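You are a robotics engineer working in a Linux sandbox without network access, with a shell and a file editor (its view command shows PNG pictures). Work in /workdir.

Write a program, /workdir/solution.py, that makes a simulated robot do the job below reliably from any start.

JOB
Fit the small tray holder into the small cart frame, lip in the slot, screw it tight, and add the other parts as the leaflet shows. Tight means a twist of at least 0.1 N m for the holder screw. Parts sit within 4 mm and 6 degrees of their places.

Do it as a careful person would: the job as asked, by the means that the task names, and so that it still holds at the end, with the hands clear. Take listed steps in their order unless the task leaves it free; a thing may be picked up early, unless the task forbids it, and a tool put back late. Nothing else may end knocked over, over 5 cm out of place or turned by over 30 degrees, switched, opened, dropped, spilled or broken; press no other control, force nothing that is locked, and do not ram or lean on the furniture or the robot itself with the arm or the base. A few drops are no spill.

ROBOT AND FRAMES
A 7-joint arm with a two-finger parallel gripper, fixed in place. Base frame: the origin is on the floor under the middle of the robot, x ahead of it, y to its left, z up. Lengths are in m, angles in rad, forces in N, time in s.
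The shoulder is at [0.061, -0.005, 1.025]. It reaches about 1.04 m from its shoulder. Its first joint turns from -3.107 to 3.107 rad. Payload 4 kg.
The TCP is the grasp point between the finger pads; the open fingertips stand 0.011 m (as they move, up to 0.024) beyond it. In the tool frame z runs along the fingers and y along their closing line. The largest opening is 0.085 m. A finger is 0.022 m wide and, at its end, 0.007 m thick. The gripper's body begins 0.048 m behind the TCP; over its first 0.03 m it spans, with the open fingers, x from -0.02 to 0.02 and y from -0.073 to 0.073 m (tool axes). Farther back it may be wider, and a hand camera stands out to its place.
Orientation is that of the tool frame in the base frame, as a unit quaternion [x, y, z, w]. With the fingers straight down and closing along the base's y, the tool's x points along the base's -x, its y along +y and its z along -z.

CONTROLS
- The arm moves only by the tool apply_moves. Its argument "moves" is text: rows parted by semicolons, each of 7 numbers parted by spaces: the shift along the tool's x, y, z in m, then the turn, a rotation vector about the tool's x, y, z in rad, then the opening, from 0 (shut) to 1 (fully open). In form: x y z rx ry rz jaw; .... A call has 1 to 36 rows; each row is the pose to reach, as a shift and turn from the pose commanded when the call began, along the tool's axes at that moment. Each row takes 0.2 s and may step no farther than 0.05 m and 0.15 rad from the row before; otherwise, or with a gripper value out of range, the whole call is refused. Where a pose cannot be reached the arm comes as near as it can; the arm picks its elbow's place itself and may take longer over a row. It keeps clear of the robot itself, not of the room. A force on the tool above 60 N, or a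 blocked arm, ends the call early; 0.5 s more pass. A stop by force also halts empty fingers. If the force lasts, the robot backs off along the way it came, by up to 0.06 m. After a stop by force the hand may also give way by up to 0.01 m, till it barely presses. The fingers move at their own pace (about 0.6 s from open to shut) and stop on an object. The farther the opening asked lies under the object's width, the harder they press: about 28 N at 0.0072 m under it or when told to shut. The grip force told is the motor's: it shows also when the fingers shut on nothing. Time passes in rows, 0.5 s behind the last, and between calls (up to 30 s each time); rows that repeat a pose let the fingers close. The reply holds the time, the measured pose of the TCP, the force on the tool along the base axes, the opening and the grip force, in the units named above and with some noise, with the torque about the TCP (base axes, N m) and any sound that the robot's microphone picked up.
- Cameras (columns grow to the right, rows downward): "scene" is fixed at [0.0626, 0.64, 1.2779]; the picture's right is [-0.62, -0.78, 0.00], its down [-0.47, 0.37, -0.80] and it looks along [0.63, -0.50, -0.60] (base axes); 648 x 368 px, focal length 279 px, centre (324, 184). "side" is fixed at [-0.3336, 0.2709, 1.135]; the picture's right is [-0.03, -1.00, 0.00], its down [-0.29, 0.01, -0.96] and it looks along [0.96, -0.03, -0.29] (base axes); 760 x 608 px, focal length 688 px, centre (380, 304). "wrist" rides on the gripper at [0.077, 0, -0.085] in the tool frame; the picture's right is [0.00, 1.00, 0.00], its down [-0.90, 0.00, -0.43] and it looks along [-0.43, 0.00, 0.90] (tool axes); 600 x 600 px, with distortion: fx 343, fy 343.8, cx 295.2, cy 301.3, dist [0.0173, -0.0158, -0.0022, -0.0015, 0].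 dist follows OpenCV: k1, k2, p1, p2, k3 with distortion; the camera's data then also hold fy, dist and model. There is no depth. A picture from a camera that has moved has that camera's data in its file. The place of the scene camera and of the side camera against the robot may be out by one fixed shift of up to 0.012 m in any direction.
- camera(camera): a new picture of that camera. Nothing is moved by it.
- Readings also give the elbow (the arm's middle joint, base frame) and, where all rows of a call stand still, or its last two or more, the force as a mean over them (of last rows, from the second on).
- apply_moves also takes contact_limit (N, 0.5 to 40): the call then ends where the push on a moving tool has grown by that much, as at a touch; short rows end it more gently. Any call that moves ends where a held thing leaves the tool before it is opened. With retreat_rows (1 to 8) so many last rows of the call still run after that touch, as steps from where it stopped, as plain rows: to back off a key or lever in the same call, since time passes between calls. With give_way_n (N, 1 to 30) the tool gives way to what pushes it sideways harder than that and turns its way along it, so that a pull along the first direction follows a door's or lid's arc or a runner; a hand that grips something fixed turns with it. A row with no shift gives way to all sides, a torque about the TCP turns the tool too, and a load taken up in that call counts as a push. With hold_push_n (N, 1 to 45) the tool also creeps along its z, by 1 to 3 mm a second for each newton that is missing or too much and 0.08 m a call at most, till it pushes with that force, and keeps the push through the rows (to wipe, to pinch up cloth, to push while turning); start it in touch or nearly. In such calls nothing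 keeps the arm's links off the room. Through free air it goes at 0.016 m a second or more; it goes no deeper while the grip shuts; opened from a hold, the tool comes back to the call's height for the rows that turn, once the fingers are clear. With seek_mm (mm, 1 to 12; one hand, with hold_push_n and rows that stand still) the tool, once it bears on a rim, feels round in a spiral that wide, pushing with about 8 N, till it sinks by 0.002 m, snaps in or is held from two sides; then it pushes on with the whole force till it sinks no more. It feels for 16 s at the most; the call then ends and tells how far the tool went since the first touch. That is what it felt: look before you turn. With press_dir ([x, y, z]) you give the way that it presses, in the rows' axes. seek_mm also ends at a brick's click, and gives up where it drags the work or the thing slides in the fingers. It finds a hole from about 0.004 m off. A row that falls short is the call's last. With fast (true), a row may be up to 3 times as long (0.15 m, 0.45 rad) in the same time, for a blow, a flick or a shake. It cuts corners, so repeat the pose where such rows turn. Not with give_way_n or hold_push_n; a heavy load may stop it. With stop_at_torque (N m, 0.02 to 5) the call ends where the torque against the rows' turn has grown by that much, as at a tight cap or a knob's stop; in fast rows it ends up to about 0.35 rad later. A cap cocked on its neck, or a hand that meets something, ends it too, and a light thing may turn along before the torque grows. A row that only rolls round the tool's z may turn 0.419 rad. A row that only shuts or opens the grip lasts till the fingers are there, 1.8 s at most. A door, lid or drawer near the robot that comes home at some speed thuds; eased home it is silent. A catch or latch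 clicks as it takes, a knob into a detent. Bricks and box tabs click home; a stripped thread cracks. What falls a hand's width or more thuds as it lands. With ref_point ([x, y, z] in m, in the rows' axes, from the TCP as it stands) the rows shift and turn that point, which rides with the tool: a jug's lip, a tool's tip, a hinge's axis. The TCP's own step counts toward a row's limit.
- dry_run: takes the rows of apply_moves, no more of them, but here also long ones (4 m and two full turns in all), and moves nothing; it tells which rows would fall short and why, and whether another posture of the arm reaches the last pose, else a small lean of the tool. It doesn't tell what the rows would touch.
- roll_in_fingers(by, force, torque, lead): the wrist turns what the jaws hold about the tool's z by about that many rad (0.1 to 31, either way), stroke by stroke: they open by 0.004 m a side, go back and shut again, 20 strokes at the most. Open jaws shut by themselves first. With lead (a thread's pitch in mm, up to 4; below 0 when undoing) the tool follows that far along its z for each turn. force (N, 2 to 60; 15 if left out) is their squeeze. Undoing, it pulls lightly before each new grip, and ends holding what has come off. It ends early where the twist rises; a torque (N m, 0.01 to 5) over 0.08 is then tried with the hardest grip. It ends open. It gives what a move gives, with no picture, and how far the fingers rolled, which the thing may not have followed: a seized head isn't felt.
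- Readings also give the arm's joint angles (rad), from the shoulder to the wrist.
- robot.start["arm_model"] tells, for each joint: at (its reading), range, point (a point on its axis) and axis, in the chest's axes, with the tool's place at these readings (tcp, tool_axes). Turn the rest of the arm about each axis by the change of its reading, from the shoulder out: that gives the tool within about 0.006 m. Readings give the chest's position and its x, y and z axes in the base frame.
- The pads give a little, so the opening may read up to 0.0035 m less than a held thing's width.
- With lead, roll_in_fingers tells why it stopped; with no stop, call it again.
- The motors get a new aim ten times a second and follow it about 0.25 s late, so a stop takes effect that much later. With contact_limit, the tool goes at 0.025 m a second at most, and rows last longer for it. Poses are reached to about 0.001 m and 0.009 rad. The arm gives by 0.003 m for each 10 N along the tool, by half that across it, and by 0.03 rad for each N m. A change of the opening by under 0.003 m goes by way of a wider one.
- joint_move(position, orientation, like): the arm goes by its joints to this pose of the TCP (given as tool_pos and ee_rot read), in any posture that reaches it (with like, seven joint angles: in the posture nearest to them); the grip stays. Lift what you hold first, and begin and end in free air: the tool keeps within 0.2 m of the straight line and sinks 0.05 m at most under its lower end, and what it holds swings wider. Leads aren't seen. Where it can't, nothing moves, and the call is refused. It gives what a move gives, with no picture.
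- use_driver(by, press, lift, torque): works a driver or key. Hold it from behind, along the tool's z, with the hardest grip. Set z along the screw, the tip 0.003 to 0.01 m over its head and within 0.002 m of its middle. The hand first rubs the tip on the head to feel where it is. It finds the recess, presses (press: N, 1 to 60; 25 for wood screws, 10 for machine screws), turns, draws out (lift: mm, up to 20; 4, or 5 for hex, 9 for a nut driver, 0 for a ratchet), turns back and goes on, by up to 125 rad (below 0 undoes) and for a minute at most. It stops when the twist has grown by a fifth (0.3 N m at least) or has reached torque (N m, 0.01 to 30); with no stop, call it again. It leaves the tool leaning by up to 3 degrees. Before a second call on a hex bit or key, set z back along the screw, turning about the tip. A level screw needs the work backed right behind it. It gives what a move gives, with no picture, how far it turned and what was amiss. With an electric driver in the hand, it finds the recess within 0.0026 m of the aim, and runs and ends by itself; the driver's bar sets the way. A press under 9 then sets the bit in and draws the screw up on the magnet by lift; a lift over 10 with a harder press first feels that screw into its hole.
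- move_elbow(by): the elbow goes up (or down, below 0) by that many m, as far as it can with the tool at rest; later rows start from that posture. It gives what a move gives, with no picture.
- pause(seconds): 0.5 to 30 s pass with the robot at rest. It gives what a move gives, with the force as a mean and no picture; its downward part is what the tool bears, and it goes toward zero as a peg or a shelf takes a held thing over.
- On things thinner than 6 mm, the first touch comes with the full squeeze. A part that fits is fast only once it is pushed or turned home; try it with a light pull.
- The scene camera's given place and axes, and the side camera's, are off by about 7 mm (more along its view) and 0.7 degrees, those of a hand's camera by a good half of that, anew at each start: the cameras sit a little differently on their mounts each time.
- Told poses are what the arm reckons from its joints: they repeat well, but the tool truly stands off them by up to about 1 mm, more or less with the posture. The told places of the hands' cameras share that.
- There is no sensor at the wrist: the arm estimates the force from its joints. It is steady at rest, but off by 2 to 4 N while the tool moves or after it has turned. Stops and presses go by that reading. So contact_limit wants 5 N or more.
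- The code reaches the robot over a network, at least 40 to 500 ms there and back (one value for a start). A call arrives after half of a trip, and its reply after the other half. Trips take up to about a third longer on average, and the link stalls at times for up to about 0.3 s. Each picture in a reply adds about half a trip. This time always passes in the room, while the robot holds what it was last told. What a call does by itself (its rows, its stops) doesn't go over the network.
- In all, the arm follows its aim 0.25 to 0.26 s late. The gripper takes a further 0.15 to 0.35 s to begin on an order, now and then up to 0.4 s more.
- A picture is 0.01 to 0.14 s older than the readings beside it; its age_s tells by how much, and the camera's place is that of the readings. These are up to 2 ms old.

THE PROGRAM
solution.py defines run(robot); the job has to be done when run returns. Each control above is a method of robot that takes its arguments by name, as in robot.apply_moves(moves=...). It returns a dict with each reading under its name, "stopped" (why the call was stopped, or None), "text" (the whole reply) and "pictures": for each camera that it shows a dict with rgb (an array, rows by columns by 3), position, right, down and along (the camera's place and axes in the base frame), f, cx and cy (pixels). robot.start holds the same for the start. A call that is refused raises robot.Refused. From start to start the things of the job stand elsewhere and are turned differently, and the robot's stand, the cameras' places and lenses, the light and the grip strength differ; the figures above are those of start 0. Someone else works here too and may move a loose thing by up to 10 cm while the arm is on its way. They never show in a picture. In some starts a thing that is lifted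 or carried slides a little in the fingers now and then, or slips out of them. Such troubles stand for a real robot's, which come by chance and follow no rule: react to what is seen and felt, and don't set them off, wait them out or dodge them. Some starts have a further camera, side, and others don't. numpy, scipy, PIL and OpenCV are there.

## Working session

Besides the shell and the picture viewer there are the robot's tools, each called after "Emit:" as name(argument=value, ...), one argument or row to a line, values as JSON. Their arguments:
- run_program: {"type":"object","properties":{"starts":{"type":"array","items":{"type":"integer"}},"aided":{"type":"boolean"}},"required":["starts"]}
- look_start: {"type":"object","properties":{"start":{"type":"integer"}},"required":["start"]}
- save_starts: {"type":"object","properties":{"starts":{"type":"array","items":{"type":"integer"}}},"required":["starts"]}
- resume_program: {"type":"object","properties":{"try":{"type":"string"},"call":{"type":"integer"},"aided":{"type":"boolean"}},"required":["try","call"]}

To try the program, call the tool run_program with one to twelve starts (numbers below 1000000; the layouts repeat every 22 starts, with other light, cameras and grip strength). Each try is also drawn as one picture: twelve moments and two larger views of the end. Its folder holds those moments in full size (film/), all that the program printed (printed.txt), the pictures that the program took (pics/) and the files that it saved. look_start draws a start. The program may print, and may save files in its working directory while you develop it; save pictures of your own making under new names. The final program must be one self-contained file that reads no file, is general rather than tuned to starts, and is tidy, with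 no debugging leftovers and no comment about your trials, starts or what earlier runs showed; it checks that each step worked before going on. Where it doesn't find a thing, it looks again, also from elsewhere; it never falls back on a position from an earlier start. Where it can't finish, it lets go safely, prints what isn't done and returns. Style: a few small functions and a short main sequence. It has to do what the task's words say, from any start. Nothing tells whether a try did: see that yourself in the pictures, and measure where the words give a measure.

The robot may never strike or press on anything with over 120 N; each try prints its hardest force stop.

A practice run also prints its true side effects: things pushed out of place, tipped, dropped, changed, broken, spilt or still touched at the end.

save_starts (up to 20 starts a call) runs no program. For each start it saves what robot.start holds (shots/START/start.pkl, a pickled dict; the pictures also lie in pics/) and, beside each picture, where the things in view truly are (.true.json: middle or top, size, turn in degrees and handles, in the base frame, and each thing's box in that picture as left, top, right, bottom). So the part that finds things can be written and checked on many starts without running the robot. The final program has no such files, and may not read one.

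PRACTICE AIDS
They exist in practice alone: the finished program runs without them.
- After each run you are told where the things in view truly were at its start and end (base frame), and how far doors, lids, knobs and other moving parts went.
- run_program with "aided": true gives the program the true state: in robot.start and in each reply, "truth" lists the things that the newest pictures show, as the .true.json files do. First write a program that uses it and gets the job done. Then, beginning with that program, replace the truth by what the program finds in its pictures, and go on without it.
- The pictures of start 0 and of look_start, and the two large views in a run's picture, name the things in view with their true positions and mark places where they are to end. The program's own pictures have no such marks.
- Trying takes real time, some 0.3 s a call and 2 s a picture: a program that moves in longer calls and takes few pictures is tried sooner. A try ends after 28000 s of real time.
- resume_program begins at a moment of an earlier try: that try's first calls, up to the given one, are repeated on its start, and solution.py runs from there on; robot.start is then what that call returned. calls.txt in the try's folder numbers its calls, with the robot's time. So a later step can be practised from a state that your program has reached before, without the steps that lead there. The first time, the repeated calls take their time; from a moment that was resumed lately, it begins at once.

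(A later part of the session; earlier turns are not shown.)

```bash
cd /workdir; cat dev/p3_view.py dev/p4_arm.py
```

```text
# ---------------------------------------------------------------- fitting shapes to pictures

class View:
    """One picture. `mount` is how the camera truly sits against its told place."""

    def __init__(self, picture, mount, blockers=()):
        self.told = np.eye(4)
        self.told[:3] = np.column_stack([picture[k] for k in ("right", "down", "along", "position")])
        self.mount, self.blockers = mount, list(blockers)
        self.focal = np.array([picture["f"], picture.get("fy", picture["f"])])
        self.centre = np.array([picture["cx"], picture["cy"]])
        self.dist = np.array(picture.get("dist", np.zeros(5)), float)
        self.rgb = np.asarray(picture["rgb"])
        red, green, blue = cv2.split(np.log(cv2.GaussianBlur(self.rgb.astype(np.float32), (0, 0), 0.7) + 25))
        self.tones = cv2.merge([np.exp((red + green + blue) / 3) / 130, 2 * (red - green), 2 * (green - blue)])

    @property
    def camera(self):
        return self.told @ self.mount

    def project(self, points):
        """Pixels of points; those behind the camera land outside the picture."""
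        local = apply(inv(self.camera), points)
        flat = local[..., :2] / np.maximum(local[..., 2:], 0.02 * norm(local)[..., None])
        x, y = np.moveaxis(np.clip(flat, -1, 1), -1, 0)
        k1, k2, p1, p2, k3 = self.dist
        r = x * x + y * y
        gain = r * (k1 + r * (k2 + r * k3))
        bend = [x * gain + 2 * p1 * x * y + p2 * (r + 2 * x * x), y * gain + p1 * (r + 2 * y * y) + 2 * p2 * x * y]
        return (flat + np.stack(bend, -1)) * self.focal + self.centre

    def uncovered(self, others):
        """A mask of the pixels that show neither the fingers nor one of the others."""
        mask = np.ones(self.rgb.shape[:2], np.float32)
        for shape, T in self.blockers + list(others):
            for solid in shape.solids:
                cv2.fillConvexPoly(mask, cv2.convexHull(self.project(apply(T, solid)).round().astype(np.int32)), 0)
        return cv2.erode(mask, np.ones((5, 5)), borderValue=0)

    def sees(self, points, others=()):
        pixels = self.project(points)
        seen = ((pixels > 4) & (pixels < np.array(self.rgb.shape[1::-1]) - 5)).all(-1)
        for shape, T in self.blockers + list(others):
            seen[seen] = ~shape.hides(apply(inv(T), points[seen]), apply(inv(T), self.camera[:3, 3]))
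        return seen

    def outline(self, shape, T, others):
        """Indices of a shape's points that show as an edge in the picture."""
        index = shape.outline(apply(inv(T), self.camera[:3, 3]))
        return index[self.sees(apply(T, shape.points[index]), others)]

    def edges(self, shape, T, reach, others=()):
        """Outline points, their normals in the picture, and the place and strength of the edge found for each.

        The outline is first shifted as a whole to where it meets the most edges.
        """
        index = self.outline(shape, T, others)
        points = shape.points[index]
        if not len(index):
            return points, np.zeros((0, 2)), np.zeros((0, 2)), np.zeros(0)
        pixels = self.project(apply(T, points))
        along = unit(self.project(apply(T, points + shape.tangents[index] * 0.1 * MM)) - pixels)
        across = along[:, ::-1] * [1, -1]
        offsets = np.arange(-2 * reach - 3, 2 * reach + 4) / 2
        lines = pixels[:, None] + offsets[:, None] * across[:, None]
        profile = np.mean([sample(self.tones, lines + k * along[:, None]) for k in (-1.5, 0, 1.5)], axis=0)
        slope = norm(profile[:, 2:] - profile[:, :-2])
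        before, here, after, offsets = slope[:, :-2], slope[:, 1:-1], slope[:, 2:], offsets[2:-2]
        peaks = here * ((here >= before) & (here > after))
        each, moves = np.arange(len(index)), np.array(list(product(np.linspace(-reach, reach, 17), repeat=2)))
        expected = np.clip(moves @ across.T, -reach, reach)
        support = np.minimum(here, 0.15)[each, np.rint(2 * (expected - offsets[0])).astype(int)].sum(1)
        expected = expected[(support * np.exp(-0.15 * (norm(moves) / reach) ** 2)).argmax()]
        spread = min(reach, 1 + np.ptp(pixels, axis=0).max() * reach / 200)
        best = each, (np.sqrt(peaks) * np.exp(-0.5 * ((offsets - expected[:, None]) / spread) ** 2)).argmax(1)
        fine = 0.25 * (after - before)[best] / np.maximum((2 * here - before - after)[best], 1e-6)
        shift = offsets[best[1]] + np.clip(fine, -0.25, 0.25)
        return points, across, pixels + shift[:, None] * across, peaks[best]


def sample(image, pixels):
    return cv2.remap(image, pixels.astype(np.float32), None, cv2.INTER_LINEAR, borderMode=cv2.BORDER_REPLICATE)


ON_BENCH = (10, 10, 0, 0, 0, 10)
RIGID = (0,) * 6


def fit(shape, T, views, others=(), play=ON_BENCH, about=None, reach=8, mount_play=RIGID):
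    """Lay a shape's outline on the edges in the views; returns its pose and the share of outline confirmed.

    `play` is how far the pose may be off (mm along, degrees round the axes of `about`), and `mount_play`
    the same for the camera on its mount, which is corrected in place. Edges are sought within `reach` pixels.
    """
    scale = np.r_[play, mount_play] * np.tile(np.repeat([MM, DEG], 3), 2)
    about = pose(T[:3, 3]) if about is None else about
    total, share = np.zeros(12), 0.0
    for pixels_off in [r for r in (24, 16, 12, 8, 8, 5, 5, 3, 3, 2, 2) if r <= reach]:
        slopes, misses, strengths = [], [], []
        for view in views:
            points, across, found, strength = view.edges(shape, T, pixels_off, others)
            points = apply(T, points)
            pixels = view.project(points)
            push = np.stack([((view.project(points + e * 1e-5) - pixels) * across).sum(1) / 1e-5 for e in np.eye(3)], 1)
            slopes.append(np.hstack([sign * part @ U[:3, :3] for sign, U in ((1, about), (-1, view.camera))
                                     for part in (push, np.cross(points - U[:3, 3], push))]))
            misses.append(((found - pixels) * across).sum(1))
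            strengths.append(strength)
        slope, miss, strength = np.vstack(slopes) * scale, np.concatenate(misses), np.concatenate(strengths)
        if len(miss) < 10:
            return T, 0.0
        weight = np.clip(strength / 0.08, 0, 1) ** 2 / (1 + (3 * miss / pixels_off) ** 2)
        step = np.linalg.solve((slope.T * weight) @ slope + np.eye(12), (slope.T * weight) @ miss - total)
        total += step
        step *= scale
        T = about @ pose(step[:3], step[3:6]) @ inv(about) @ T
        views[0].mount[:] = views[0].mount @ pose(step[6:9], step[9:])
        share = np.mean((abs(miss) < 1.2) & (strength > 0.035))
    return T, share


def plan_view(views, masks, grid, tint):
    """How much each point of a level grid differs from the bench by a tint, from 0 to 1."""
    total, weights = np.zeros(grid.shape[:2]), 0.05
    for view, mask in zip(views, masks):
        pixels, sight = view.project(grid), view.camera[:3, 3] - grid
        weight = sample(mask, pixels) * (sight[..., 2] / norm(sight) ** 2) ** 4
        if weight.any():
            value = sample(view.tones @ np.float32(tint), pixels)
            total += weight * np.clip(value - np.median(value[weight > 0.2 * weight.max()]), -0.1, 1)
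            weights = weights + weight
    return np.float32(total / weights)


def stencil(shape, T, cell):
    """A filter that rewards a shape's footprint and penalises a band round it."""
    half = int(norm(apply(T, shape.points)[:, :2]).max() / cell) + 5
    inside = np.zeros((2 * half + 1,) * 2, np.float32)
    for solid in shape.solids:
        cv2.fillConvexPoly(inside, cv2.convexHull((apply(T, solid)[:, :2] / cell + half).round().astype(np.int32)), 1)
    band = cv2.dilate(inside, cv2.getStructuringElement(cv2.MORPH_ELLIPSE, (9, 9))) - inside
    return inside / inside.sum() - band / band.sum()


def candidates(thing, rest, views, masks, area):
    """The likeliest spots, with scores, for a thing lying as in `rest` within an area (pose, half sizes)."""
    middle, half_x, half_y = area
    cell = np.clip(thing.shape.radius / 20, 1.5 * MM, 4 * MM)
    x, y = np.meshgrid(np.arange(-half_x, half_x, cell), np.arange(-half_y, half_y, cell))
    level = thing.level * apply(rest, thing.shape.points)[:, 2].max()
    plan = plan_view(views, masks, apply(middle, np.dstack([x, y, np.full_like(x, level)])), thing.tint)
    headings = [deg(z=a) for a in range(0, thing.period(rest), 6 if cell > 2 * MM else 15)]
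    scores = np.array([cv2.filter2D(plan, -1, stencil(thing.shape, T @ rest, cell), borderType=cv2.BORDER_CONSTANT) for T in headings])
    best, heading = scores.max(0), scores.argmax(0)
    for _ in range(5):
        at = np.unravel_index(best.argmax(), best.shape)
        yield middle @ pose((x[at], y[at], 0)) @ headings[heading[at]], best[at]
        best[np.hypot(x - x[at], y - y[at]) < 12 * MM] = -1


def nearest_views(views, shape, T, others):
    """The three views that show most of a shape."""
    points = apply(T, shape.points[::len(shape.points) // 40 + 1])
    return sorted(views, key=lambda v: -v.sees(points, others).sum() / norm((v.camera - T)[:3, 3]) ** 2)[:3]


def matches(thing, rests, views, area, others):
    """Poses within an area that look like a thing, each with its share of outline confirmed and its score."""
    masks = [view.uncovered(others) for view in views]
    for rest in rests:
        for spot, score in candidates(thing, rest, views, masks, area):
            near = nearest_views(views, thing.shape, spot @ rest, others)
            for turn in range(0, thing.period(rest), 90):
                yield *fit(thing.shape, spot @ deg(z=turn) @ rest, near, others, about=spot), score


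def find(thing, rests, views, area, others):
    """The pose of the best match for a thing, or None."""
    T, share, score = max(matches(thing, rests, views, area, others), key=lambda match: match[1] ** 2 * match[2])
    return T if share > 0.5 and share * score > thing.least else None


# ---------------------------------------------------------------- the arm

class Fault(Exception):
    """A step did not work out."""


class Astray(Fault):
    """A thing did not stay as it was put."""


def need(condition, trouble):
    if not condition:
        raise Fault(trouble)


def fingertip(width):
    """How far the fingertips stand beyond the TCP (mm) at an opening (mm)."""
    return np.sqrt(57.15 ** 2 - (width / 2 - 5.4) ** 2) - 32.45


@lru_cache(None)
def fingers(width):
    h, t = width / 2, fingertip(width)
    return Shape(faint=mirrored(
        box(-11, 11, h, h + 7.5, t - 20, t), box(-11, 11, h, h + 14, t - 38, t - 22) + oblong(-11, 11, h, h + 7, t - 12),
        oblong(-14, 14, h, h + 18, t - 36) + oblong(-20, 20, h, h + 21, t - 44) + oblong(-14, 14, h, h + 32, t - 46)
        + oblong(-20, 20, 6, 24, -95) + box(-14, 14, 6, 68, -95, -62 - h / 3), axis=1)
        + [box(-20, 20, -40, 40, -95, -55), ring(39, -75) + ring(39, -100)], step=5)


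WRIST = Shape(faint=[ring(40, -88) + ring(52, -97) + ring(52, -330), box(40, 104, -24, 24, -130, -76)], step=10)


def hand(T, width):
    return [(fingers(round(width)), T), (WRIST, T)]


def facing(heading):
    """Fingers straight down, with the camera toward a heading (degrees)."""
    return deg(z=heading) @ deg(x=180)


def polar(T):
    """A tool pose as azimuth, radius, height, roll against the azimuth, and lean about two axes."""
    x, y, _ = T[:3, 3] - SHOULDER
    quat = Rotation.from_matrix((T @ facing(0))[:3, :3]).as_quat()
    azimuth, heading = np.arctan2(y, x), 2 * np.arctan2(quat[2], quat[3])
    return np.r_[azimuth, np.hypot(x, y), T[2, 3], wrap(heading - azimuth), turn_of(facing(heading / DEG).T @ T)[:2]]


def from_polar(azimuth, radius, height, roll, *lean):
    return (pose(SHOULDER * [1, 1, 0], azimuth * UP) @ pose((radius, 0, height))
            @ facing(roll / DEG) @ pose(turn=(*lean, 0)))


def reachable(T):
    """Whether the arm, elbow up, takes a tool pose well inside its joints' ranges."""
    wrist = T[:3, 3] - HAND_LENGTH * T[:3, 2] - SHOULDER
    span = norm(wrist)
    if not 0.258 < span < 0.728 or abs(polar(T)[3]) > 3.0:
        return False
    pitch = np.arccos(wrist[2] / span) + np.arccos((span ** 2 + FOREARM ** 2 - UPPER_ARM ** 2) / (2 * span * FOREARM))
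    R = (pose(turn=np.arctan2(wrist[1], wrist[0]) * UP) @ pose(turn=(0, pitch, 0))).T @ T
    return abs(np.arctan2(R[1, 2], R[0, 2])) < 1.9 and R[2, 2] > np.cos(1.97) and abs(np.arctan2(R[2, 1], R[2, 0])) < 3.0


def viewpoint(point, distance, roll=0, lean=0):
    """A tool pose that shows a point from a distance (mm), leaning as near to `lean` as the arm reaches."""
    x, y, _ = point - SHOULDER
    for more in sorted(range(-25, 61, 5), key=abs):
        T = (pose(point, np.arctan2(y, x) * UP) @ deg(y=-lean - more) @ facing(roll)
             @ mm(0.12 * distance - 77, 0, 85 - distance))
        if reachable(T):
            return T


class Arm:
    """Moves, grips and looks. `at` is the measured pose of the tool and `aim` the commanded one."""

    def __init__(self, robot):
        self.robot, self.mount, self.opening, self.aim, self.heard = robot, np.eye(4), 85, None, ""
        self.read(robot.start)

    def read(self, reply):
        self.at = pose(reply["tool_pos"], Rotation.from_quat(reply["ee_rot"]).as_rotvec())
        self.width, self.joints = reply["grip_width"] / MM, reply["joint angles"]
        self.heard += str(reply.get("heard") or "")
        aim = self.at if self.aim is None else self.aim
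        self.aim = (pose(np.clip((aim - self.at)[:3, 3], -0.6 * MM, 0.6 * MM)) @ self.at
                    @ pose(turn=np.clip(turn_of(inv(self.at) @ aim), -0.006, 0.006)))
        return reply.get("stopped")

    def rows(self, poses, **options):
        steps = [inv(self.aim) @ T for T in poses]
        moves = "; ".join(" ".join(f"{v:.6f}" for v in (*T[:3, 3], *turn_of(T), self.opening / 85)) for T in steps)
        reply = self.robot.apply_moves(moves=moves, **options)
        self.aim = poses[-1]
        return self.read(reply)

    def path(self, goal, step):
        """Poses that lead to the goal round the robot's column, without overwinding the wrist."""
        a, b = polar(self.aim), polar(goal)
        a[3] = b[3] + wrap(a[3] - b[3]) if abs(wrap(a[3] - b[3])) < 0.15 else self.joints[6] + wrap(a[3] - self.joints[6])
        change = b - a
        shift = norm(change[:3] * [max(a[1], b[1]), 1, 1])
        turn = np.hypot(change[0] + change[3], norm(change[4:]))
        count = int(max(shift / (step * MM), turn / 0.11)) + 1
        return [from_polar(*(a + change * k / count)) for k in range(1, count + 1)]

    def move(self, goal, step=35, **options):
        """Go toward a pose in steps of so many mm; returns why the arm stopped early, if it did."""
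        poses = self.path(goal, step) + [goal]
        while poses:
            stopped = self.rows(poses[:26], **options)
            if stopped or len(poses) <= 26:
                return stopped
            need(norm((self.at - poses[25])[:3, 3]) < 0.1, "the way is out of reach")
            poses = self.path(goal, step) + [goal]

    def go(self, goal, step=35, **options):
        """Go to a pose that has to be reached."""
        for _ in range(3):
            stopped = self.move(goal, step, **options)
            need(not stopped, stopped)
            if close(self.at, goal, 1.5, 1.2):
                return
        raise Fault("a pose is out of reach")

    def feel(self, goal, step, limit=8):
        """Go toward a pose until something is touched; returns how many mm are left."""
        left = np.inf
        while True:
            self.move(goal, step, contact_limit=limit)
            before, left = left, norm((self.at - goal)[:3, 3]) / MM
            if left < 1.5 or left > before - 2:
                return left

    def ease(self, goal, limit=10):
        """Go gently to a pose that has to be reached."""
        need(self.feel(goal, 5, limit) < 3, "the hand met something on its way")

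    def seek_hole(self, goal):
        """Feel for a hole under the held thing and push it in; returns how many mm it stays over the goal."""
        self.rows([self.aim] * 3, hold_push_n=8, seek_mm=3, press_dir=(-UP @ self.aim[:3, :3]).tolist())
        gap = (self.at - goal)[2, 3] / MM
        self.rows([mm(z=3) @ self.aim])
        return gap

    def snap_in(self, goal):
        """Press the held thing home, with the arm as a spring; returns whether it has snapped."""
        self.rows([mm(z=-depth) @ goal for depth in (0, 2, 4, 6, 8, 8, 8, 5, 2)])
        return "snap" in self.heard

    def swing(self, goal):
        """Go to a pose in free air by the joints, so that the elbow stands straight up."""
        azimuth, _, _, roll, *_ = polar(goal).tolist()
        reply = self.robot.joint_move(position=goal[:3, 3].tolist(), like=[azimuth, 0.4, 0, 1.4, 0, 1.3, roll],
                                      orientation=Rotation.from_matrix(goal[:3, :3]).as_quat().tolist())
        self.aim = goal
        self.read(reply)

    def jaw(self, opening):
        self.opening = opening
        self.rows([self.aim])
        return self.width

    def look(self):
        picture = self.robot.camera(camera="wrist")["pictures"]["wrist"]
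        return View(picture, self.mount, hand(self.at, self.width)[:1])
```

```bash
cd /workdir; cat dev/p5_things.py dev/p6_plan.py
```

```text
# ---------------------------------------------------------------- the things and how to hold them

Grip = namedtuple("Grip", "tool width free squeeze cost")


def grips(point, headings, leans, width, free, squeeze=0, depth=0, cost=0):
    """Holds with the fingertips at a point of a thing, or a depth past it. The openings are in mm; `free` lets go."""
    return [Grip(mm(*point) @ facing(heading) @ deg(y=lean) @ mm(z=depth - fingertip(width)), width, free, squeeze, cost)
            for heading in headings for lean in sorted({*leans, *(-a for a in leans)})]


def variants(holds):
    """The holds, shifted and leaned a little, for tight corners."""
    return [grip._replace(tool=grip.tool @ tip @ deg(y=lean) @ mm(shift) @ inv(tip), cost=grip.cost + 2 * abs(shift))
            for grip in holds for tip in [mm(z=fingertip(grip.width))] for shift, lean in product((0, -6, 6), (0, 5))]


def squared(shape, tool, width):
    """A hold after the thing has turned about its own axis between the closing fingers, down to a width."""
    return deg(z=min(range(-60, 61), key=lambda a: abs(np.ptp(shape.points @ (deg(z=a) @ tool)[:3, 1]) / MM + 0.7 - width)
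                     + abs(a) / 20)) @ tool


def wall_grips(x, y, z, width):
    """Holds on the four walls of a pan, firm enough to slide it over the bench."""
    return [grip for sign in (-1, 1) for point, headings in (((sign * x, 0, z), ACROSS_X), ((0, sign * y, z), ACROSS_Y))
            for lean in LEANS for grip in grips(point + UP * lean / 6, headings, [lean], width, width + 16)]


def low_grips(rest, z, width, free, height=1.3):
    """Holds on a lying thing, so far along its axis, with the fingers' lower corners just over the bench."""
    x, y, _ = apply(rest, (0, 0, z * MM))
    return [Grip(inv(rest) @ pose((x, y, height * MM)) @ facing(heading) @ mm(lean / 45 * 11 - corner) @ deg(y=lean)
                 @ mm(corner, 0, -fingertip(width)), width, free, 0, 0)
            for heading in ACROSS_Y for corner in (-11, 11) for lean in np.sign(corner) * np.array([0, 15, 32, 42, 52, 60])]


def lying(shape, tilt, spin=0):
    """A tilted shape, with its middle over the origin and its lowest point at that level."""
    R = deg(y=tilt) @ deg(z=spin)
    points = apply(R, shape.points)
    return pose(-np.r_[(points.min(0) + points.max(0))[:2] / 2, points[:, 2].min()]) @ R


@dataclass(eq=False)
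class Thing:
    name: str
    shape: Shape
    symmetry: int = 360              # degrees after which it looks the same
    rests: tuple = (np.eye(4),)      # how it may have been laid on the bench
    falls: tuple = ()                # how else it may lie after a fall
    tint: tuple = (0, -0.6, -1.1)    # how it differs from the bench: brightness, redness, yellowness
    level: float = 0.75              # the share of its height at which that shows best
    least: float = 0.12              # the weakest match that counts
    grips: tuple = ()
    drags: tuple = ()
    rise: float = 25                 # mm that take it out of its seat
    drop: float = 3                  # mm over its seat at which it may be let go
    wobble: float = 0                # degrees by which it may lean in its seat
    parking: np.ndarray = None       # its hole in the wooden block
    pose: np.ndarray = None
    home: np.ndarray = None          # where it was first taken from
    seated: bool = False

    def period(self, rest):
        """After how many degrees round the vertical it looks the same, lying so."""
        return self.symmetry if abs(rest[2, 2]) > 0.95 else 360

    def middle(self):
        return apply(self.pose, self.shape.middle)

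    def refit(self, views, others):
        """Its pose as the views show it, if it has hardly moved, and the share of its outline that they confirm."""
        lean = self.wobble * self.seated
        return fit(self.shape, self.pose, views, others, (4, 4, 0, lean, lean, 5), pose(self.middle()), 24 if lean else 12)


ACROSS_Y, ACROSS_X, ROUND, LEANS = (0, 180), (90, 270), range(0, 360, 15), (0, 10, 20, 30, 40)
ACROSS_CORNERS = [a + sign * b for a in ACROSS_Y for sign in (-1, 1) for b in (22, 38, 55)]
SCREW_HOLES = mm(-58, -99, 75), mm(58, -99, 75)
CLIP_HOLE = mm(106, 0, 75.4)
DRIVER_STAND = mm(106, 0, 0)
RUN_DOWN = mm(z=-5.7)
FROM_ABOVE = grips((0, 0, 17.5), ROUND, [0], 10.6, 22)
FROM_BEHIND = grips((0, 0, 156), ACROSS_Y, [0], 33, 52)


def catalogue():
    """All things, in the order in which they are sought."""
    screw, driver = lying(SCREW, 82), mm(z=-1.3) @ lying(DRIVER, 86.7)
    clip, clip_on_edge = lying(CLIP, 90), lying(CLIP, 90, 90)
    return [
        Thing("frame", FRAME, 90, tint=(-1, -0.5, -0.5)),
        Thing("block", BLOCK),
        Thing("leaflet", LEAFLET, 1, [deg(z=a) for a in (-8, -4, 0, 4, 8)], level=0, least=0),
        Thing("tray holder", HOLDER, drop=5, grips=grips((0, 91.2, 33.5), ACROSS_Y, (0, 8, 16, 28), 26, 38),
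              drags=[grip for x in (-84, 84) for grip in grips((x, -40, 48), ACROSS_X, LEANS, 1.5, 18)]),
        Thing("drip tray", TRAY, drags=wall_grips(80.5, 75.5, 23.5, 1.5),
              grips=[grip for a in LEANS[:3] for grip in grips((0, -68, 32.5 + a / 6), ACROSS_Y, [a], 12, 28)]),
        Thing("grease cup", CUP, 180, drags=wall_grips(50.5, 40.5, 22, 9),
              grips=grips((0, 0, 7), ACROSS_Y, LEANS[:3], 48, 38, 56) + grips((0, 0, 7), ACROSS_X, LEANS[:3], 67, 57, 75)),
        Thing("foil insert", FOIL, 180, drags=wall_grips(45.3, 35.3, 25, 6),
              grips=[grip for a in LEANS[:4] for grip in grips((0, 0, 26.5 + a / 6), ACROSS_Y, [a], 77, 85, 72)]),
        Thing("screwdriver", DRIVER, 1, [driver], tint=(-0.5, -1, -0.2), rise=95, wobble=3,
              grips=low_grips(driver, 152, 33, 50, 3)),
        Thing("strainer", STRAINER, 1, falls=(lying(STRAINER, 126.7), lying(STRAINER, 180)), tint=(0, 0, 1), level=0.35,
              parking=mm(68, 0, 7),
              grips=grips((0, 0, 17.5), ROUND, LEANS, 14, 27) + grips((0, 0, 8), ACROSS_Y, range(70, 181, 10), 40, 52, depth=4)),
        Thing("hose clip", CLIP, 180, (np.eye(4), clip), (clip_on_edge, lying(CLIP, 180)), (0, 0.7, -0.3), parking=mm(18, 0, 5.4),
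              grips=grips((0, 0, 23), ACROSS_X, LEANS, 17.4, 29) + grips((0, 0, 23), ACROSS_Y, (*LEANS, 150, 180), 27.4, 39)
              + grips((0, 0, 25), ACROSS_CORNERS, LEANS, 31, 40, cost=30)
              + low_grips(clip, 24, 27.4, 39) + low_grips(clip_on_edge, 24, 17.4, 29, 5)),
        *(Thing(name, SCREW, 1, falls=(screw, lying(SCREW, 180)), level=0.85, least=0.23, drop=2, parking=mm(x, 0, 4),
                grips=grips((0, 0, 17.5), ROUND, LEANS, 10.6, 22) + low_grips(screw, 19.5, 10.6, 22)
                + grips((0, 0, 13), ACROSS_Y, (150, 180), 5.7, 18))
          for name, x in (("first screw", -28), ("second screw", -72)))]


# ---------------------------------------------------------------- planning

CRUISE_Z = BENCH_Z + 122 * MM
STAND_OFF = mm(z=-45)
Way = namedtuple("Way", "cost slant")
Move = namedtuple("Move", "cost grip goal slant_out slant_in slide")
NO_WAY = Way(np.inf, UP)
SLANTS = np.array([(0.25, 0, 1), (-0.25, 0, 1), (0, 0.25, 1), (0, -0.25, 1)])


def collides(bodies, path, obstacles, margin):
    """Whether bodies that ride with the tool come within a margin (mm) of an obstacle along a path."""
    for (A, B), (shape, T), (other, U) in product(zip(path, path[1:]), bodies, obstacles):
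        A, B = inv(U) @ A @ T, inv(U) @ B @ T
        a, b = apply(A, shape.middle), apply(B, shape.middle)
        if norm((a + b) / 2 - other.middle) < shape.radius + other.radius + norm(b - a) / 2 + margin * MM and (
                other.cuts(apply(A, shape.points), apply(B, shape.points), margin * MM).any()
                or shape.cuts(apply(inv(A), other.points), apply(inv(B), other.points), margin * MM).any()):
            return True
    return False


def lowest(bodies, T):
    return min(apply(T @ U, shape.points)[:, 2].min() for shape, U in bodies)


def cruise(T, bodies, slant=UP, over=None):
    """The pose, along a slant from the given one, at which the bodies pass over the frame, and over a thing."""
    level = max(CRUISE_Z, apply(over.pose, over.shape.points)[:, 2].max() + 20 * MM if over else 0)
    return pose(max(0, level - lowest(bodies, T)) * slant) @ T


def high_place(T):
    """A pose like the given one, but high over the bench and near the robot."""
    azimuth, radius, _, roll, *lean = polar(T)
    return from_polar(azimuth, min(radius, 0.48), BENCH_Z + 0.33, np.clip(roll, -2.6, 2.6), *lean)


def strain(T):
    """How awkward a tool pose is, counted in degrees of lean."""
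    return norm(polar(T)[4:]) / DEG + 1.5 * polar(T)[3] ** 2 if T[2, 2] < -0.45 and reachable(T) else np.inf


def access(thing, T, grip, others, seated, lifted=True):
    """The best way for the hand to come to a thing at a pose, and to leave with it."""
    tool, empty = T @ grip.tool, hand(np.eye(4), max(grip.free, grip.width))
    if strain(tool) == np.inf or lowest(hand(np.eye(4), grip.width), tool) < BENCH_Z + 0.3 * MM:
        return NO_WAY
    load, back, raised = [(thing.shape, inv(grip.tool))], tool @ STAND_OFF, mm(z=thing.rise) @ tool
    scrape = min(2, thing.shape.radius / MM / 20 - 1)
    if lifted and not seated and collides(load, [mm(z=4) @ tool, raised], others, scrape - 1):
        return NO_WAY
    costs = {1.5: 40, 4: 15, 9: 0}
    for margin in list(costs):
        if collides(empty, [back, mm(z=margin + thing.drop * seated) @ tool, raised][:2 + lifted], others, margin):
            costs = {m: cost for m, cost in costs.items() if m < margin}
            break
    for margin, slant in product(reversed(costs), [UP, tool[:3, 2] / tool[2, 2], *SLANTS]):
        legs = [[back, cruise(back, empty, slant)], [raised, cruise(raised, empty + load, slant)]][:1 + lifted]
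        if (all(reachable(U) for leg in legs for U in leg) and not any(collides(empty, leg, others, margin) for leg in legs)
                and not (lifted and collides(load, legs[1], others, scrape - 2 * seated))):
            return Way(strain(tool) + costs[margin] + grip.cost, slant)
    return NO_WAY


def carry(holds, start, goals, way):
    """The best move that lifts a thing, by one of the holds, from a pose to one of the goals."""
    first, best = [(strain(start @ grip.tool) + 2 * grip.cost, grip) for grip in holds], None
    pairs = [(cost + strain(goal @ grip.tool), grip, goal) for cost, grip in first if cost < np.inf for goal in goals]
    for least, grip, goal in sorted(pairs, key=lambda pair: pair[0]):
        bound = best.cost if best else np.inf
        if least < bound and way(start, grip).cost < bound and way(start, grip).cost + way(goal, grip).cost < bound:
            out, end = way(start, grip), way(goal, grip)
            best = Move(out.cost + end.cost, grip, goal, out.slant, end.slant, False)
    return best


def track(start, goal):
    """Poses along the straight line between two poses."""
    return [pose(k * (goal - start)[:3, 3]) @ start @ pose(turn=k * turn_of(inv(start) @ goal)) for k in np.linspace(0, 1, 17)]


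def slide(thing, goal, others):
    """The best move that slides a thing over the bench to a goal."""
    path = [mm(z=5) @ T for T in track(thing.pose, goal)[::2]]
    if not thing.drags or collides([(thing.shape, np.eye(4))], path[1:], others, 2):
        return None
    for grip in sorted([*thing.grips, *thing.drags], key=lambda g: strain(thing.pose @ g.tool) + strain(goal @ g.tool)):
        tools = [T @ grip.tool for T in path]
        if all(map(reachable, tools)) and not collides(hand(np.eye(4), grip.width), tools, others, 3):
            out, end = (access(thing, T, grip, others, False, lifted=False) for T in (thing.pose, goal))
            if out.cost + end.cost < np.inf:
                return Move(out.cost + end.cost, grip, goal, out.slant, end.slant, True)


def free_spots(shape, T, others, room=10):
    """Poses on the bench round a given one where a shape has room, the nearest first."""
    middle, steps = apply(T, shape.middle), [k * (37 + 2 * abs(k)) for k in range(-8, 9)]
    for x, y, turn in sorted(product(steps, steps, (0, 30, -30, 60, -60, 90, -90)), key=lambda s: norm(np.array(s))):
        U = mm(x, y) @ pose(middle) @ deg(z=turn) @ pose(-middle) @ T
        if not collides([(shape, np.eye(4))], [U, mm(z=130) @ U], others, room):
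            yield U


def plan(thing, holds, goals, others, seated):
    """The moves that take a thing to one of the goals: directly, or with a change of grip on the bench."""
    known = {}

    def way(T, grip):
        key = (*np.rint((T @ grip.tool).ravel() * 1e4), grip.free)
        if key not in known:
            known[key] = access(thing, T, grip, others, thing.seated if T is thing.pose else seated and any(T is U for U in goals))
        return known[key]

    direct = carry(holds, thing.pose, goals, way)
    if direct:
        return [direct]
    near = goals[0] if thing.seated else thing.pose
    if not (thing.seated and seated) and (thing.parking is None or not upright(near)):
        for spot in islice(free_spots(thing.shape, near, others), 150):
            last = carry(thing.grips, spot, goals, way)
            first = last and (carry(holds, thing.pose, [spot], way) or slide(thing, spot, others))
            if first:
                return [first, last]
    return []


def turns(T, symmetry):
    """A pose, turned by multiples of so many degrees."""
    return [T @ deg(z=a) for a in range(0, 360, max(symmetry, 30))]
```

```bash
cd /workdir; cat dev/p7_job.py
```

```text
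# ---------------------------------------------------------------- looking round the bench

FRAME_LABEL = np.array([[(x, y, 83.7) for x in range(26, 62, 2)] for y in range(99, 109, 2)]) * MM
MOUNT_PLAY = (4, 4, 4, 0.5, 0.5, 0.5)
SURVEY = (-240, -50), (-470, -50), (-470, 200), (-240, 200), (0, 210), (260, 200), (490, 150), (490, -50), (260, -50), (0, -150)


class Bench:
    """Knows where the things are."""

    def __init__(self, robot):
        self.robot, self.arm, self.things = robot, Arm(robot), catalogue()
        (self.frame, self.block, self.leaflet, self.holder, self.tray, self.cup, self.foil,
         self.driver, self.strainer, self.clip, *self.screws) = self.things
        self.held = self.grip = self.planned = self.origin = None
        self.loose = list(SCREW_HOLES)

    def others(self, thing=None):
        known = [(t.shape, t.pose) for t in self.things if t.pose is not None and t is not thing]
        return known + [(SURROUNDS, self.frame.pose)]

    def bodies(self):
        """What rides with the tool."""
        return hand(np.eye(4), self.arm.width) + ([(self.held.shape, inv(self.grip.tool))] if self.held else [])

    def travel(self, goal, exactly=True):
        """Go to a pose in free air; by way of a high place near the robot if something is in between."""
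        arm = self.arm
        path = [arm.aim] + arm.path(goal, 60)
        bodies = self.bodies() + hand(np.eye(4), arm.opening)[:self.held is None]
        if not all(map(reachable, path[1:])) or collides(bodies, path, self.others(self.held), 7):
            for T in (arm.aim, goal):
                stopped = arm.move(high_place(T))
                need(not stopped, stopped)
        stopped = arm.move(goal, 40)
        need(not stopped, stopped)
        if abs(arm.joints[2]) > 0.6:
            arm.read(self.robot.move_elbow(by=0.3))
        if exactly and not close(arm.at, goal, 1.5, 1.2):
            arm.go(goal)

    def look_at(self, point, distance, roll=0, lean=0):
        """A list with one view of a point, or with none if the hand cannot get there."""
        T = viewpoint(point, distance, roll, lean)
        if T is None or collides(self.bodies(), [T, T], self.others(), 15):
            return []
        self.travel(T, exactly=False)
        return [self.arm.look()]

    def find_frame(self):
        """Find the frame, and tell its rear by the label there."""
        arm, frame, views = self.arm, self.frame, []

        def view_from_afar(point, distance):
            arm.swing(viewpoint(point, distance, lean=8))
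            self.robot.pause(seconds=0.5)
            return arm.look()

        for azimuth in (30, -30, 0, 60, -60):
            views.append(view_from_afar(apply(deg(z=azimuth), (0.55, 0, BENCH_Z)), 500))
            T, share, _ = max(matches(frame, frame.rests, views, (pose((0.45, 0, BENCH_Z)), 0.45, 0.8), []), key=lambda match: match[2])
            if len(views) > 1 and viewpoint(T[:3, 3], 400) is not None:
                view = view_from_afar(T[:3, 3], 400)
                fits = [fit(FRAME, U, [view], play=(15, 15, 5, 0, 0, 5), reach=16) for U in turns(T, 90)]
                T, share = max(fits, key=lambda f: f[1] + 2 * sample(view.tones, view.project(apply(f[0], FRAME_LABEL)))[..., 0].std())
                if share > 0.5:
                    frame.pose = pose((BENCH_Z - T[2, 3]) * UP) @ T
                    return view
        raise Fault("the frame is not to be seen")

    def take_stock(self):
        """Measure the frame from all sides, which also tells how the camera sits, and find everything else."""
        frame, views = self.frame, [self.find_frame()]
        for distance, roll, lean in ((330, 55, -10), (330, -125, 0), (330, 125, 0), (300, 0, 32)):
            views += self.look_at(apply(frame.pose, UP * 0.05), distance, roll, lean)
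            frame.pose, _ = fit(FRAME, frame.pose, views, reach=16, mount_play=MOUNT_PLAY)
        for x, y in SURVEY:
            views += self.look_at((frame.pose @ mm(x, y))[:3, 3], 380)
        frame.pose, share = fit(FRAME, frame.pose, views, mount_play=MOUNT_PLAY)
        need(share > 0.5, "the frame could not be measured")
        block = frame.pose @ mm(-275, 100)
        self.block.pose, _ = fit(BLOCK, block, nearest_views(views, BLOCK, block, []), reach=16)
        for thing in self.things[2:]:
            area = (frame.pose @ mm(0, 300), 0.36, 0.2) if thing is self.leaflet else self.area(0.59)
            thing.pose = find(thing, thing.rests, views, area, self.others())
        for thing in self.things[3:]:
            if thing.pose is None:
                self.seek(thing)

    def area(self, half_width):
        return self.frame.pose @ mm(0, 80), half_width, 0.32

    def circle(self, point):
        """Views of a point from three sides, from near by where there is room."""
        return [view for roll, lean in ((-100, -12), (0, 22), (100, -12))
                for view in self.look_at(point, 300, roll, lean)]

    def seek(self, thing):
        """Look for a thing anew: where it was last, then all over the bench."""
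        points = [(self.frame.pose @ mm(x, y))[:3, 3] for x, y in ((0, 0), *SURVEY)]
        if thing.pose is not None:
            middle = thing.middle()
            points = [np.r_[middle[:2], BENCH_Z + 0.04]] + sorted(points, key=lambda point: norm(point - middle))
        self.arm.opening, others, views = 85, self.others(thing)[:-1], []
        for point in points:
            views += self.circle(point)
            if views and thing.seated:
                T, share = thing.refit(views, others)
                thing.seated = share > 0.65
            if views and (thing.seated or (T := find(thing, [*thing.rests, *thing.falls], views, self.area(0.7), others)) is not None):
                thing.pose = T
                return
        raise Fault(f"the {thing.name} is not to be seen")

    def confirm(self, thing):
        """Look at a thing: False if it is not where it is thought to be; else its pose is refined."""
        view, others = self.arm.look(), self.others(thing)
        if len(view.outline(thing.shape, thing.pose, others)) < 20:
            return True
        T, share = thing.refit([view], others)
        if share > 0.52:
            thing.pose = T
        return share > 0.52


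# ---------------------------------------------------------------- handling

class Worker(Bench):
    def pick(self, thing, grip, slant=UP):
        arm = self.arm
        arm.opening = grip.free
        self.travel(cruise(thing.pose @ grip.tool @ STAND_OFF, hand(np.eye(4), grip.free), slant, thing))
        arm.ease(thing.pose @ grip.tool @ STAND_OFF)
        need(self.confirm(thing), f"the {thing.name} is not where it was")
        arm.go(thing.pose @ grip.tool @ STAND_OFF)
        need(arm.feel(thing.pose @ grip.tool, 3) < 2.5, f"something is in the way to the {thing.name}")
        need(arm.jaw(grip.squeeze) > 0.5 * grip.width, f"the fingers missed the {thing.name}")
        tool = grip.tool @ pose((inv(thing.pose @ grip.tool) @ arm.at)[:3, 3] * [1, 0, 1])
        if thing is self.clip and upright(thing.pose):
            tool = squared(thing.shape, tool, arm.width)
        self.held, self.planned, self.grip = thing, grip, grip._replace(tool=tool)
        self.origin = thing.pose, self.frame if thing.seated else None
        thing.home = thing.pose if thing.home is None else thing.home

    def check_hold(self):
        """See that the held thing is still there, and how it sits in the fingers; returns the view."""
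        arm, thing, view = self.arm, self.held, self.arm.look()
        thing.pose = was = arm.at @ inv(self.grip.tool)
        pads, others = arm.at @ mm(z=fingertip(arm.width) - 5), self.others(thing)
        play, share, support = (thing.shape.radius * 20, 0.5, 3, 1, 6, 3), 0, 0
        for slip in SLIPS:
            T, part = fit(thing.shape, pads @ slip @ inv(pads) @ was, [view], others, play, pads)
            count = part * len(view.outline(thing.shape, T, others))
            if slip is SLIPS[0] or (part > max(0.7, share + 0.15) and count > 1.2 * support):
                thing.pose, share, support = T if part > 0.6 else was, part, count
        self.grip = self.grip._replace(tool=inv(thing.pose) @ arm.at)
        if arm.width < 0.5 * self.grip.width or (self.grip.squeeze and share < 0.45):
            self.held = None
            raise Fault(f"the {thing.name} left the fingers")
        return view

    def lift(self, slant=UP):
        out = self.held.pose[:3, 2] if self.held.seated else UP
        self.arm.ease(pose(out * self.held.rise * MM) @ self.arm.aim, 15)
        self.held.seated = False
        self.arm.go(cruise(self.arm.aim, self.bodies(), slant), 15)

    def line_up(self, goal, base, height):
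        """Hold the thing so many mm over its goal and look at both; returns the corrected goal."""
        self.arm.ease(mm(z=height + 5) @ goal @ self.grip.tool)
        view = self.check_hold()
        if base:
            T, share = fit(base.shape, base.pose, [view], self.others(base), (1, 1, 0, 0, 0, 0.1), pose(goal[:3, 3]), 12)
            if share > 0.52:
                goal, base.pose = T @ inv(base.pose) @ goal, T
        self.arm.go(mm(z=height) @ goal @ self.grip.tool, 5)
        return goal

    def approach(self, goals, seated):
        """Take the held thing over the goal that best suits its hold; returns that goal and the slant to leave by."""
        thing = self.held
        for _ in range(3):
            ways = [(access(thing, T, self.planned, self.others(thing), seated), T) for T in goals]
            way, goal = min(ways, key=lambda pair: pair[0].cost)
            need(way.cost < np.inf, f"the {thing.name} cannot be put there as it is held")
            self.travel(cruise(mm(z=thing.rise) @ goal @ self.grip.tool, self.bodies(), way.slant))
            self.check_hold()
            if close(self.grip.tool, self.planned.tool, 6, 6):
                break
            self.planned = self.grip
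        return goal, way.slant

    def place(self, goals, base=None):
        """Lower the held thing onto the bench, or into its seat in `base`, and let go."""
        arm, thing = self.arm, self.held
        goal, slant = self.approach(goals, base is not None)
        for _ in range(3):
            goal = self.line_up(goal, base, thing.rise - 5)
            arm.heard = ""
            gap = arm.feel(goal @ self.grip.tool, 2)
            if gap > thing.drop + 1.5 and thing.parking is not None:
                gap = arm.seek_hole(goal @ self.grip.tool)
            if gap < thing.drop + 1.5 and ((thing, base) != (self.clip, self.frame) or arm.snap_in(goal @ self.grip.tool)):
                return self.release(goal, base is not None, slant)
        raise Fault(f"the {thing.name} does not go down into its place")

    def release(self, goal, seated, slant=UP):
        """Let go, draw back, and see that the thing stays at the goal."""
        arm, thing = self.arm, self.held
        arm.jaw(self.grip.free)
        thing.pose, thing.seated, self.held = goal, seated, None
        arm.go(arm.aim @ STAND_OFF, 8)
        middle = pose(thing.shape.middle)
        seen = self.confirm(thing)
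        arm.go(cruise(arm.aim, self.bodies(), slant, thing), 20)
        slack = (3.5 + thing.wobble, 5 if thing.symmetry > 1 else 30) if seated else (8, 30)
        if not (seen and close(thing.pose @ middle, goal @ middle, *slack)):
            raise Astray(f"the {thing.name} does not sit as it should")

    def bring(self, thing, goals, base=None):
        """Take a thing to one of the goals; False if there is no way to do so."""
        for _ in range(3):
            task = goals, self.others(thing), base is not None
            moves = plan(thing, thing.grips, *task) or plan(thing, variants(thing.grips), *task)
            if not moves:
                return False
            move = moves[0]
            self.pick(thing, move.grip, move.slant_out)
            if move.slide:
                for T in track(self.arm.aim, mm(z=1) @ move.goal @ self.grip.tool)[4::4]:
                    self.arm.ease(T, 15)
                self.release(move.goal, False, move.slant_in)
            else:
                self.lift(move.slant_out)
                self.place(*((goals, base) if len(moves) == 1 else ([move.goal], None)))
            if len(moves) == 1:
                return True
        return False

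    def clear_spots(self, thing, T):
        """Free spots for a thing near a pose, outside the frame."""
        return list(islice((U for U in free_spots(thing.shape, T, self.others(thing), 18) if not self.in_frame(U)), 60))

    def turn_up(self, thing):
        """Tilt a thing that lies face down until it tips over by itself, and see how it comes to rest."""
        for face_down, tilt in ((-0.9, 120), (-0.3, 25)):
            if thing.pose[2, 2] < face_down:
                x, y, _ = thing.middle()
                goals = [T for heading in (0, 180) for T in self.clear_spots(
                    thing, pose((x, y, BENCH_Z + 3 * MM)) @ deg(z=heading) @ lying(thing.shape, tilt))]
                with suppress(Astray):
                    need(self.bring(thing, goals), f"the {thing.name} cannot be turned up")
                self.seek(thing)

    def set_aside(self, thing):
        """Take a thing out of the way: into its hole in the block if it has one, else to a free spot."""
        self.turn_up(thing)
        if thing.parking is not None:
            done = self.bring(thing, turns(self.block.pose @ thing.parking, 1), self.block)
        else:
            done = self.bring(thing, self.clear_spots(thing, thing.pose))
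        need(done, f"the hand cannot get at the {thing.name}")

    def in_frame(self, T):
        return T is not None and abs(apply(inv(self.frame.pose), T[:3, 3])[:2]).max() < 120 * MM

    def put(self, thing, base, seat):
        """Put a thing into its seat in another."""
        self.turn_up(thing)
        if not self.bring(thing, turns(base.pose @ seat, thing.symmetry), base):
            need(not thing.seated, f"the hand cannot get at the {thing.name}")
            self.set_aside(thing)
            need(self.bring(thing, turns(base.pose @ seat, thing.symmetry), base), f"the {thing.name} cannot be brought in")

    def let_go(self):
        """Set down what is held, where it is safe, and draw the hand back."""
        arm, thing = self.arm, self.held
        with suppress(Fault, self.robot.Refused):
            if thing:
                self.check_hold()
                goals, base = ([self.origin[0]], self.origin[1])
                if thing.parking is not None and upright(goals[0]):
                    goals, base = turns(self.block.pose @ thing.parking, 1), self.block
                arm.ease(cruise(arm.aim, self.bodies()))
                self.place(goals, base)
        with suppress(Fault, self.robot.Refused):
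            if self.held:
                arm.feel(pose((BENCH_Z - lowest(self.bodies(), arm.aim)) * UP) @ arm.aim, 3, 6)
        if thing:
            thing.pose, self.held = arm.at @ inv(self.grip.tool) if self.held else thing.pose, None
            arm.jaw(self.grip.free)
        if lowest(self.bodies(), arm.aim) < CRUISE_Z - 2 * MM:
            arm.feel(arm.aim @ STAND_OFF, 5, 15)
            arm.feel(cruise(arm.aim, self.bodies(), arm.aim[:3, 2] / arm.aim[2, 2]), 5, 15)

    def withdraw(self):
        """Let go of everything and take the hand well clear of the work."""
        with suppress(Fault, self.robot.Refused):
            self.let_go()
            self.travel(high_place(self.arm.aim))

    def attempt(self, step, thing, *details):
        """Do a step with a thing; after a mishap, find the thing again and start over."""
        for tries in range(1, TRIES + 1):
            try:
                return step(thing, *details)
            except (Fault, self.robot.Refused):
                self.let_go()
                if tries == TRIES:
                    raise
            self.seek(thing)

    # ------------------------------------------------------------ the steps of the job

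    def clear_frame(self):
        """Take out the parts that lie in the frame, where the holder would shut them in."""
        def ease_of_grip(thing):
            return min(access(thing, thing.pose, grip, self.others(thing), False).cost for grip in thing.grips)

        while inside := [thing for thing in self.things if thing.grips and self.in_frame(thing.pose)]:
            self.attempt(self.set_aside, min(inside, key=ease_of_grip) if inside[1:] else inside[0])

    def start_screw(self, screw, hole):
        """Put a screw into its hole and run it down with the fingers."""
        if not (screw.seated and self.in_frame(screw.pose)):
            self.put(screw, self.frame, hole)
        self.pick(screw, min(FROM_ABOVE, key=lambda grip: strain(screw.pose @ grip.tool)))
        down = any(self.arm.read(self.robot.roll_in_fingers(by=14, force=15, torque=0.04, lead=1.0)) for _ in range(5))
        self.release(self.frame.pose @ hole @ RUN_DOWN, True)
        need(down, f"the {screw.name} does not run down")

    def tighten(self, hole):
        """Turn the screw in a hole with the held screwdriver until the twist is reached."""
        arm = self.arm
        head = min(turns(self.frame.pose @ hole @ RUN_DOWN @ mm(z=22), 1), key=lambda T: strain(T @ self.grip.tool))
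        self.travel(cruise(head @ self.grip.tool, self.bodies()))
        self.check_hold()
        for _ in range(4):
            head = self.line_up(head, self.frame, 6)
            stopped = arm.read(self.robot.use_driver(by=20, press=10, lift=4, torque=0.4))
            arm.ease(mm(z=15) @ arm.aim, 20)
            if "twist" in (stopped or ""):
                return
        raise Fault("a screw does not get tight")

    def drive_screws(self, driver):
        """Stand the screwdriver in the clip's hole, so that it can be taken from behind, and tighten the screws."""
        if self.loose:
            if not driver.seated:
                self.put(driver, self.frame, DRIVER_STAND)
            stand = max(turns(self.frame.pose @ DRIVER_STAND, 1), key=lambda T: T[:3, 0] @ driver.pose[:3, 0])
            self.pick(driver, min(FROM_BEHIND, key=lambda grip: strain(driver.pose @ grip.tool)))
            self.lift()
            while self.loose:
                self.tighten(self.loose[-1])
                self.loose.pop()
            self.place([stand], self.frame)

    def put_back(self, thing):
        if thing.seated or not close(thing.pose @ pose(thing.shape.middle), thing.home @ pose(thing.shape.middle), 20, 15):
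            need(self.bring(thing, [thing.home]), f"the {thing.name} cannot be put back")


SLIPS = [np.eye(4), mm(z=5), deg(y=12), deg(y=-12)]
TRIES = 5
```

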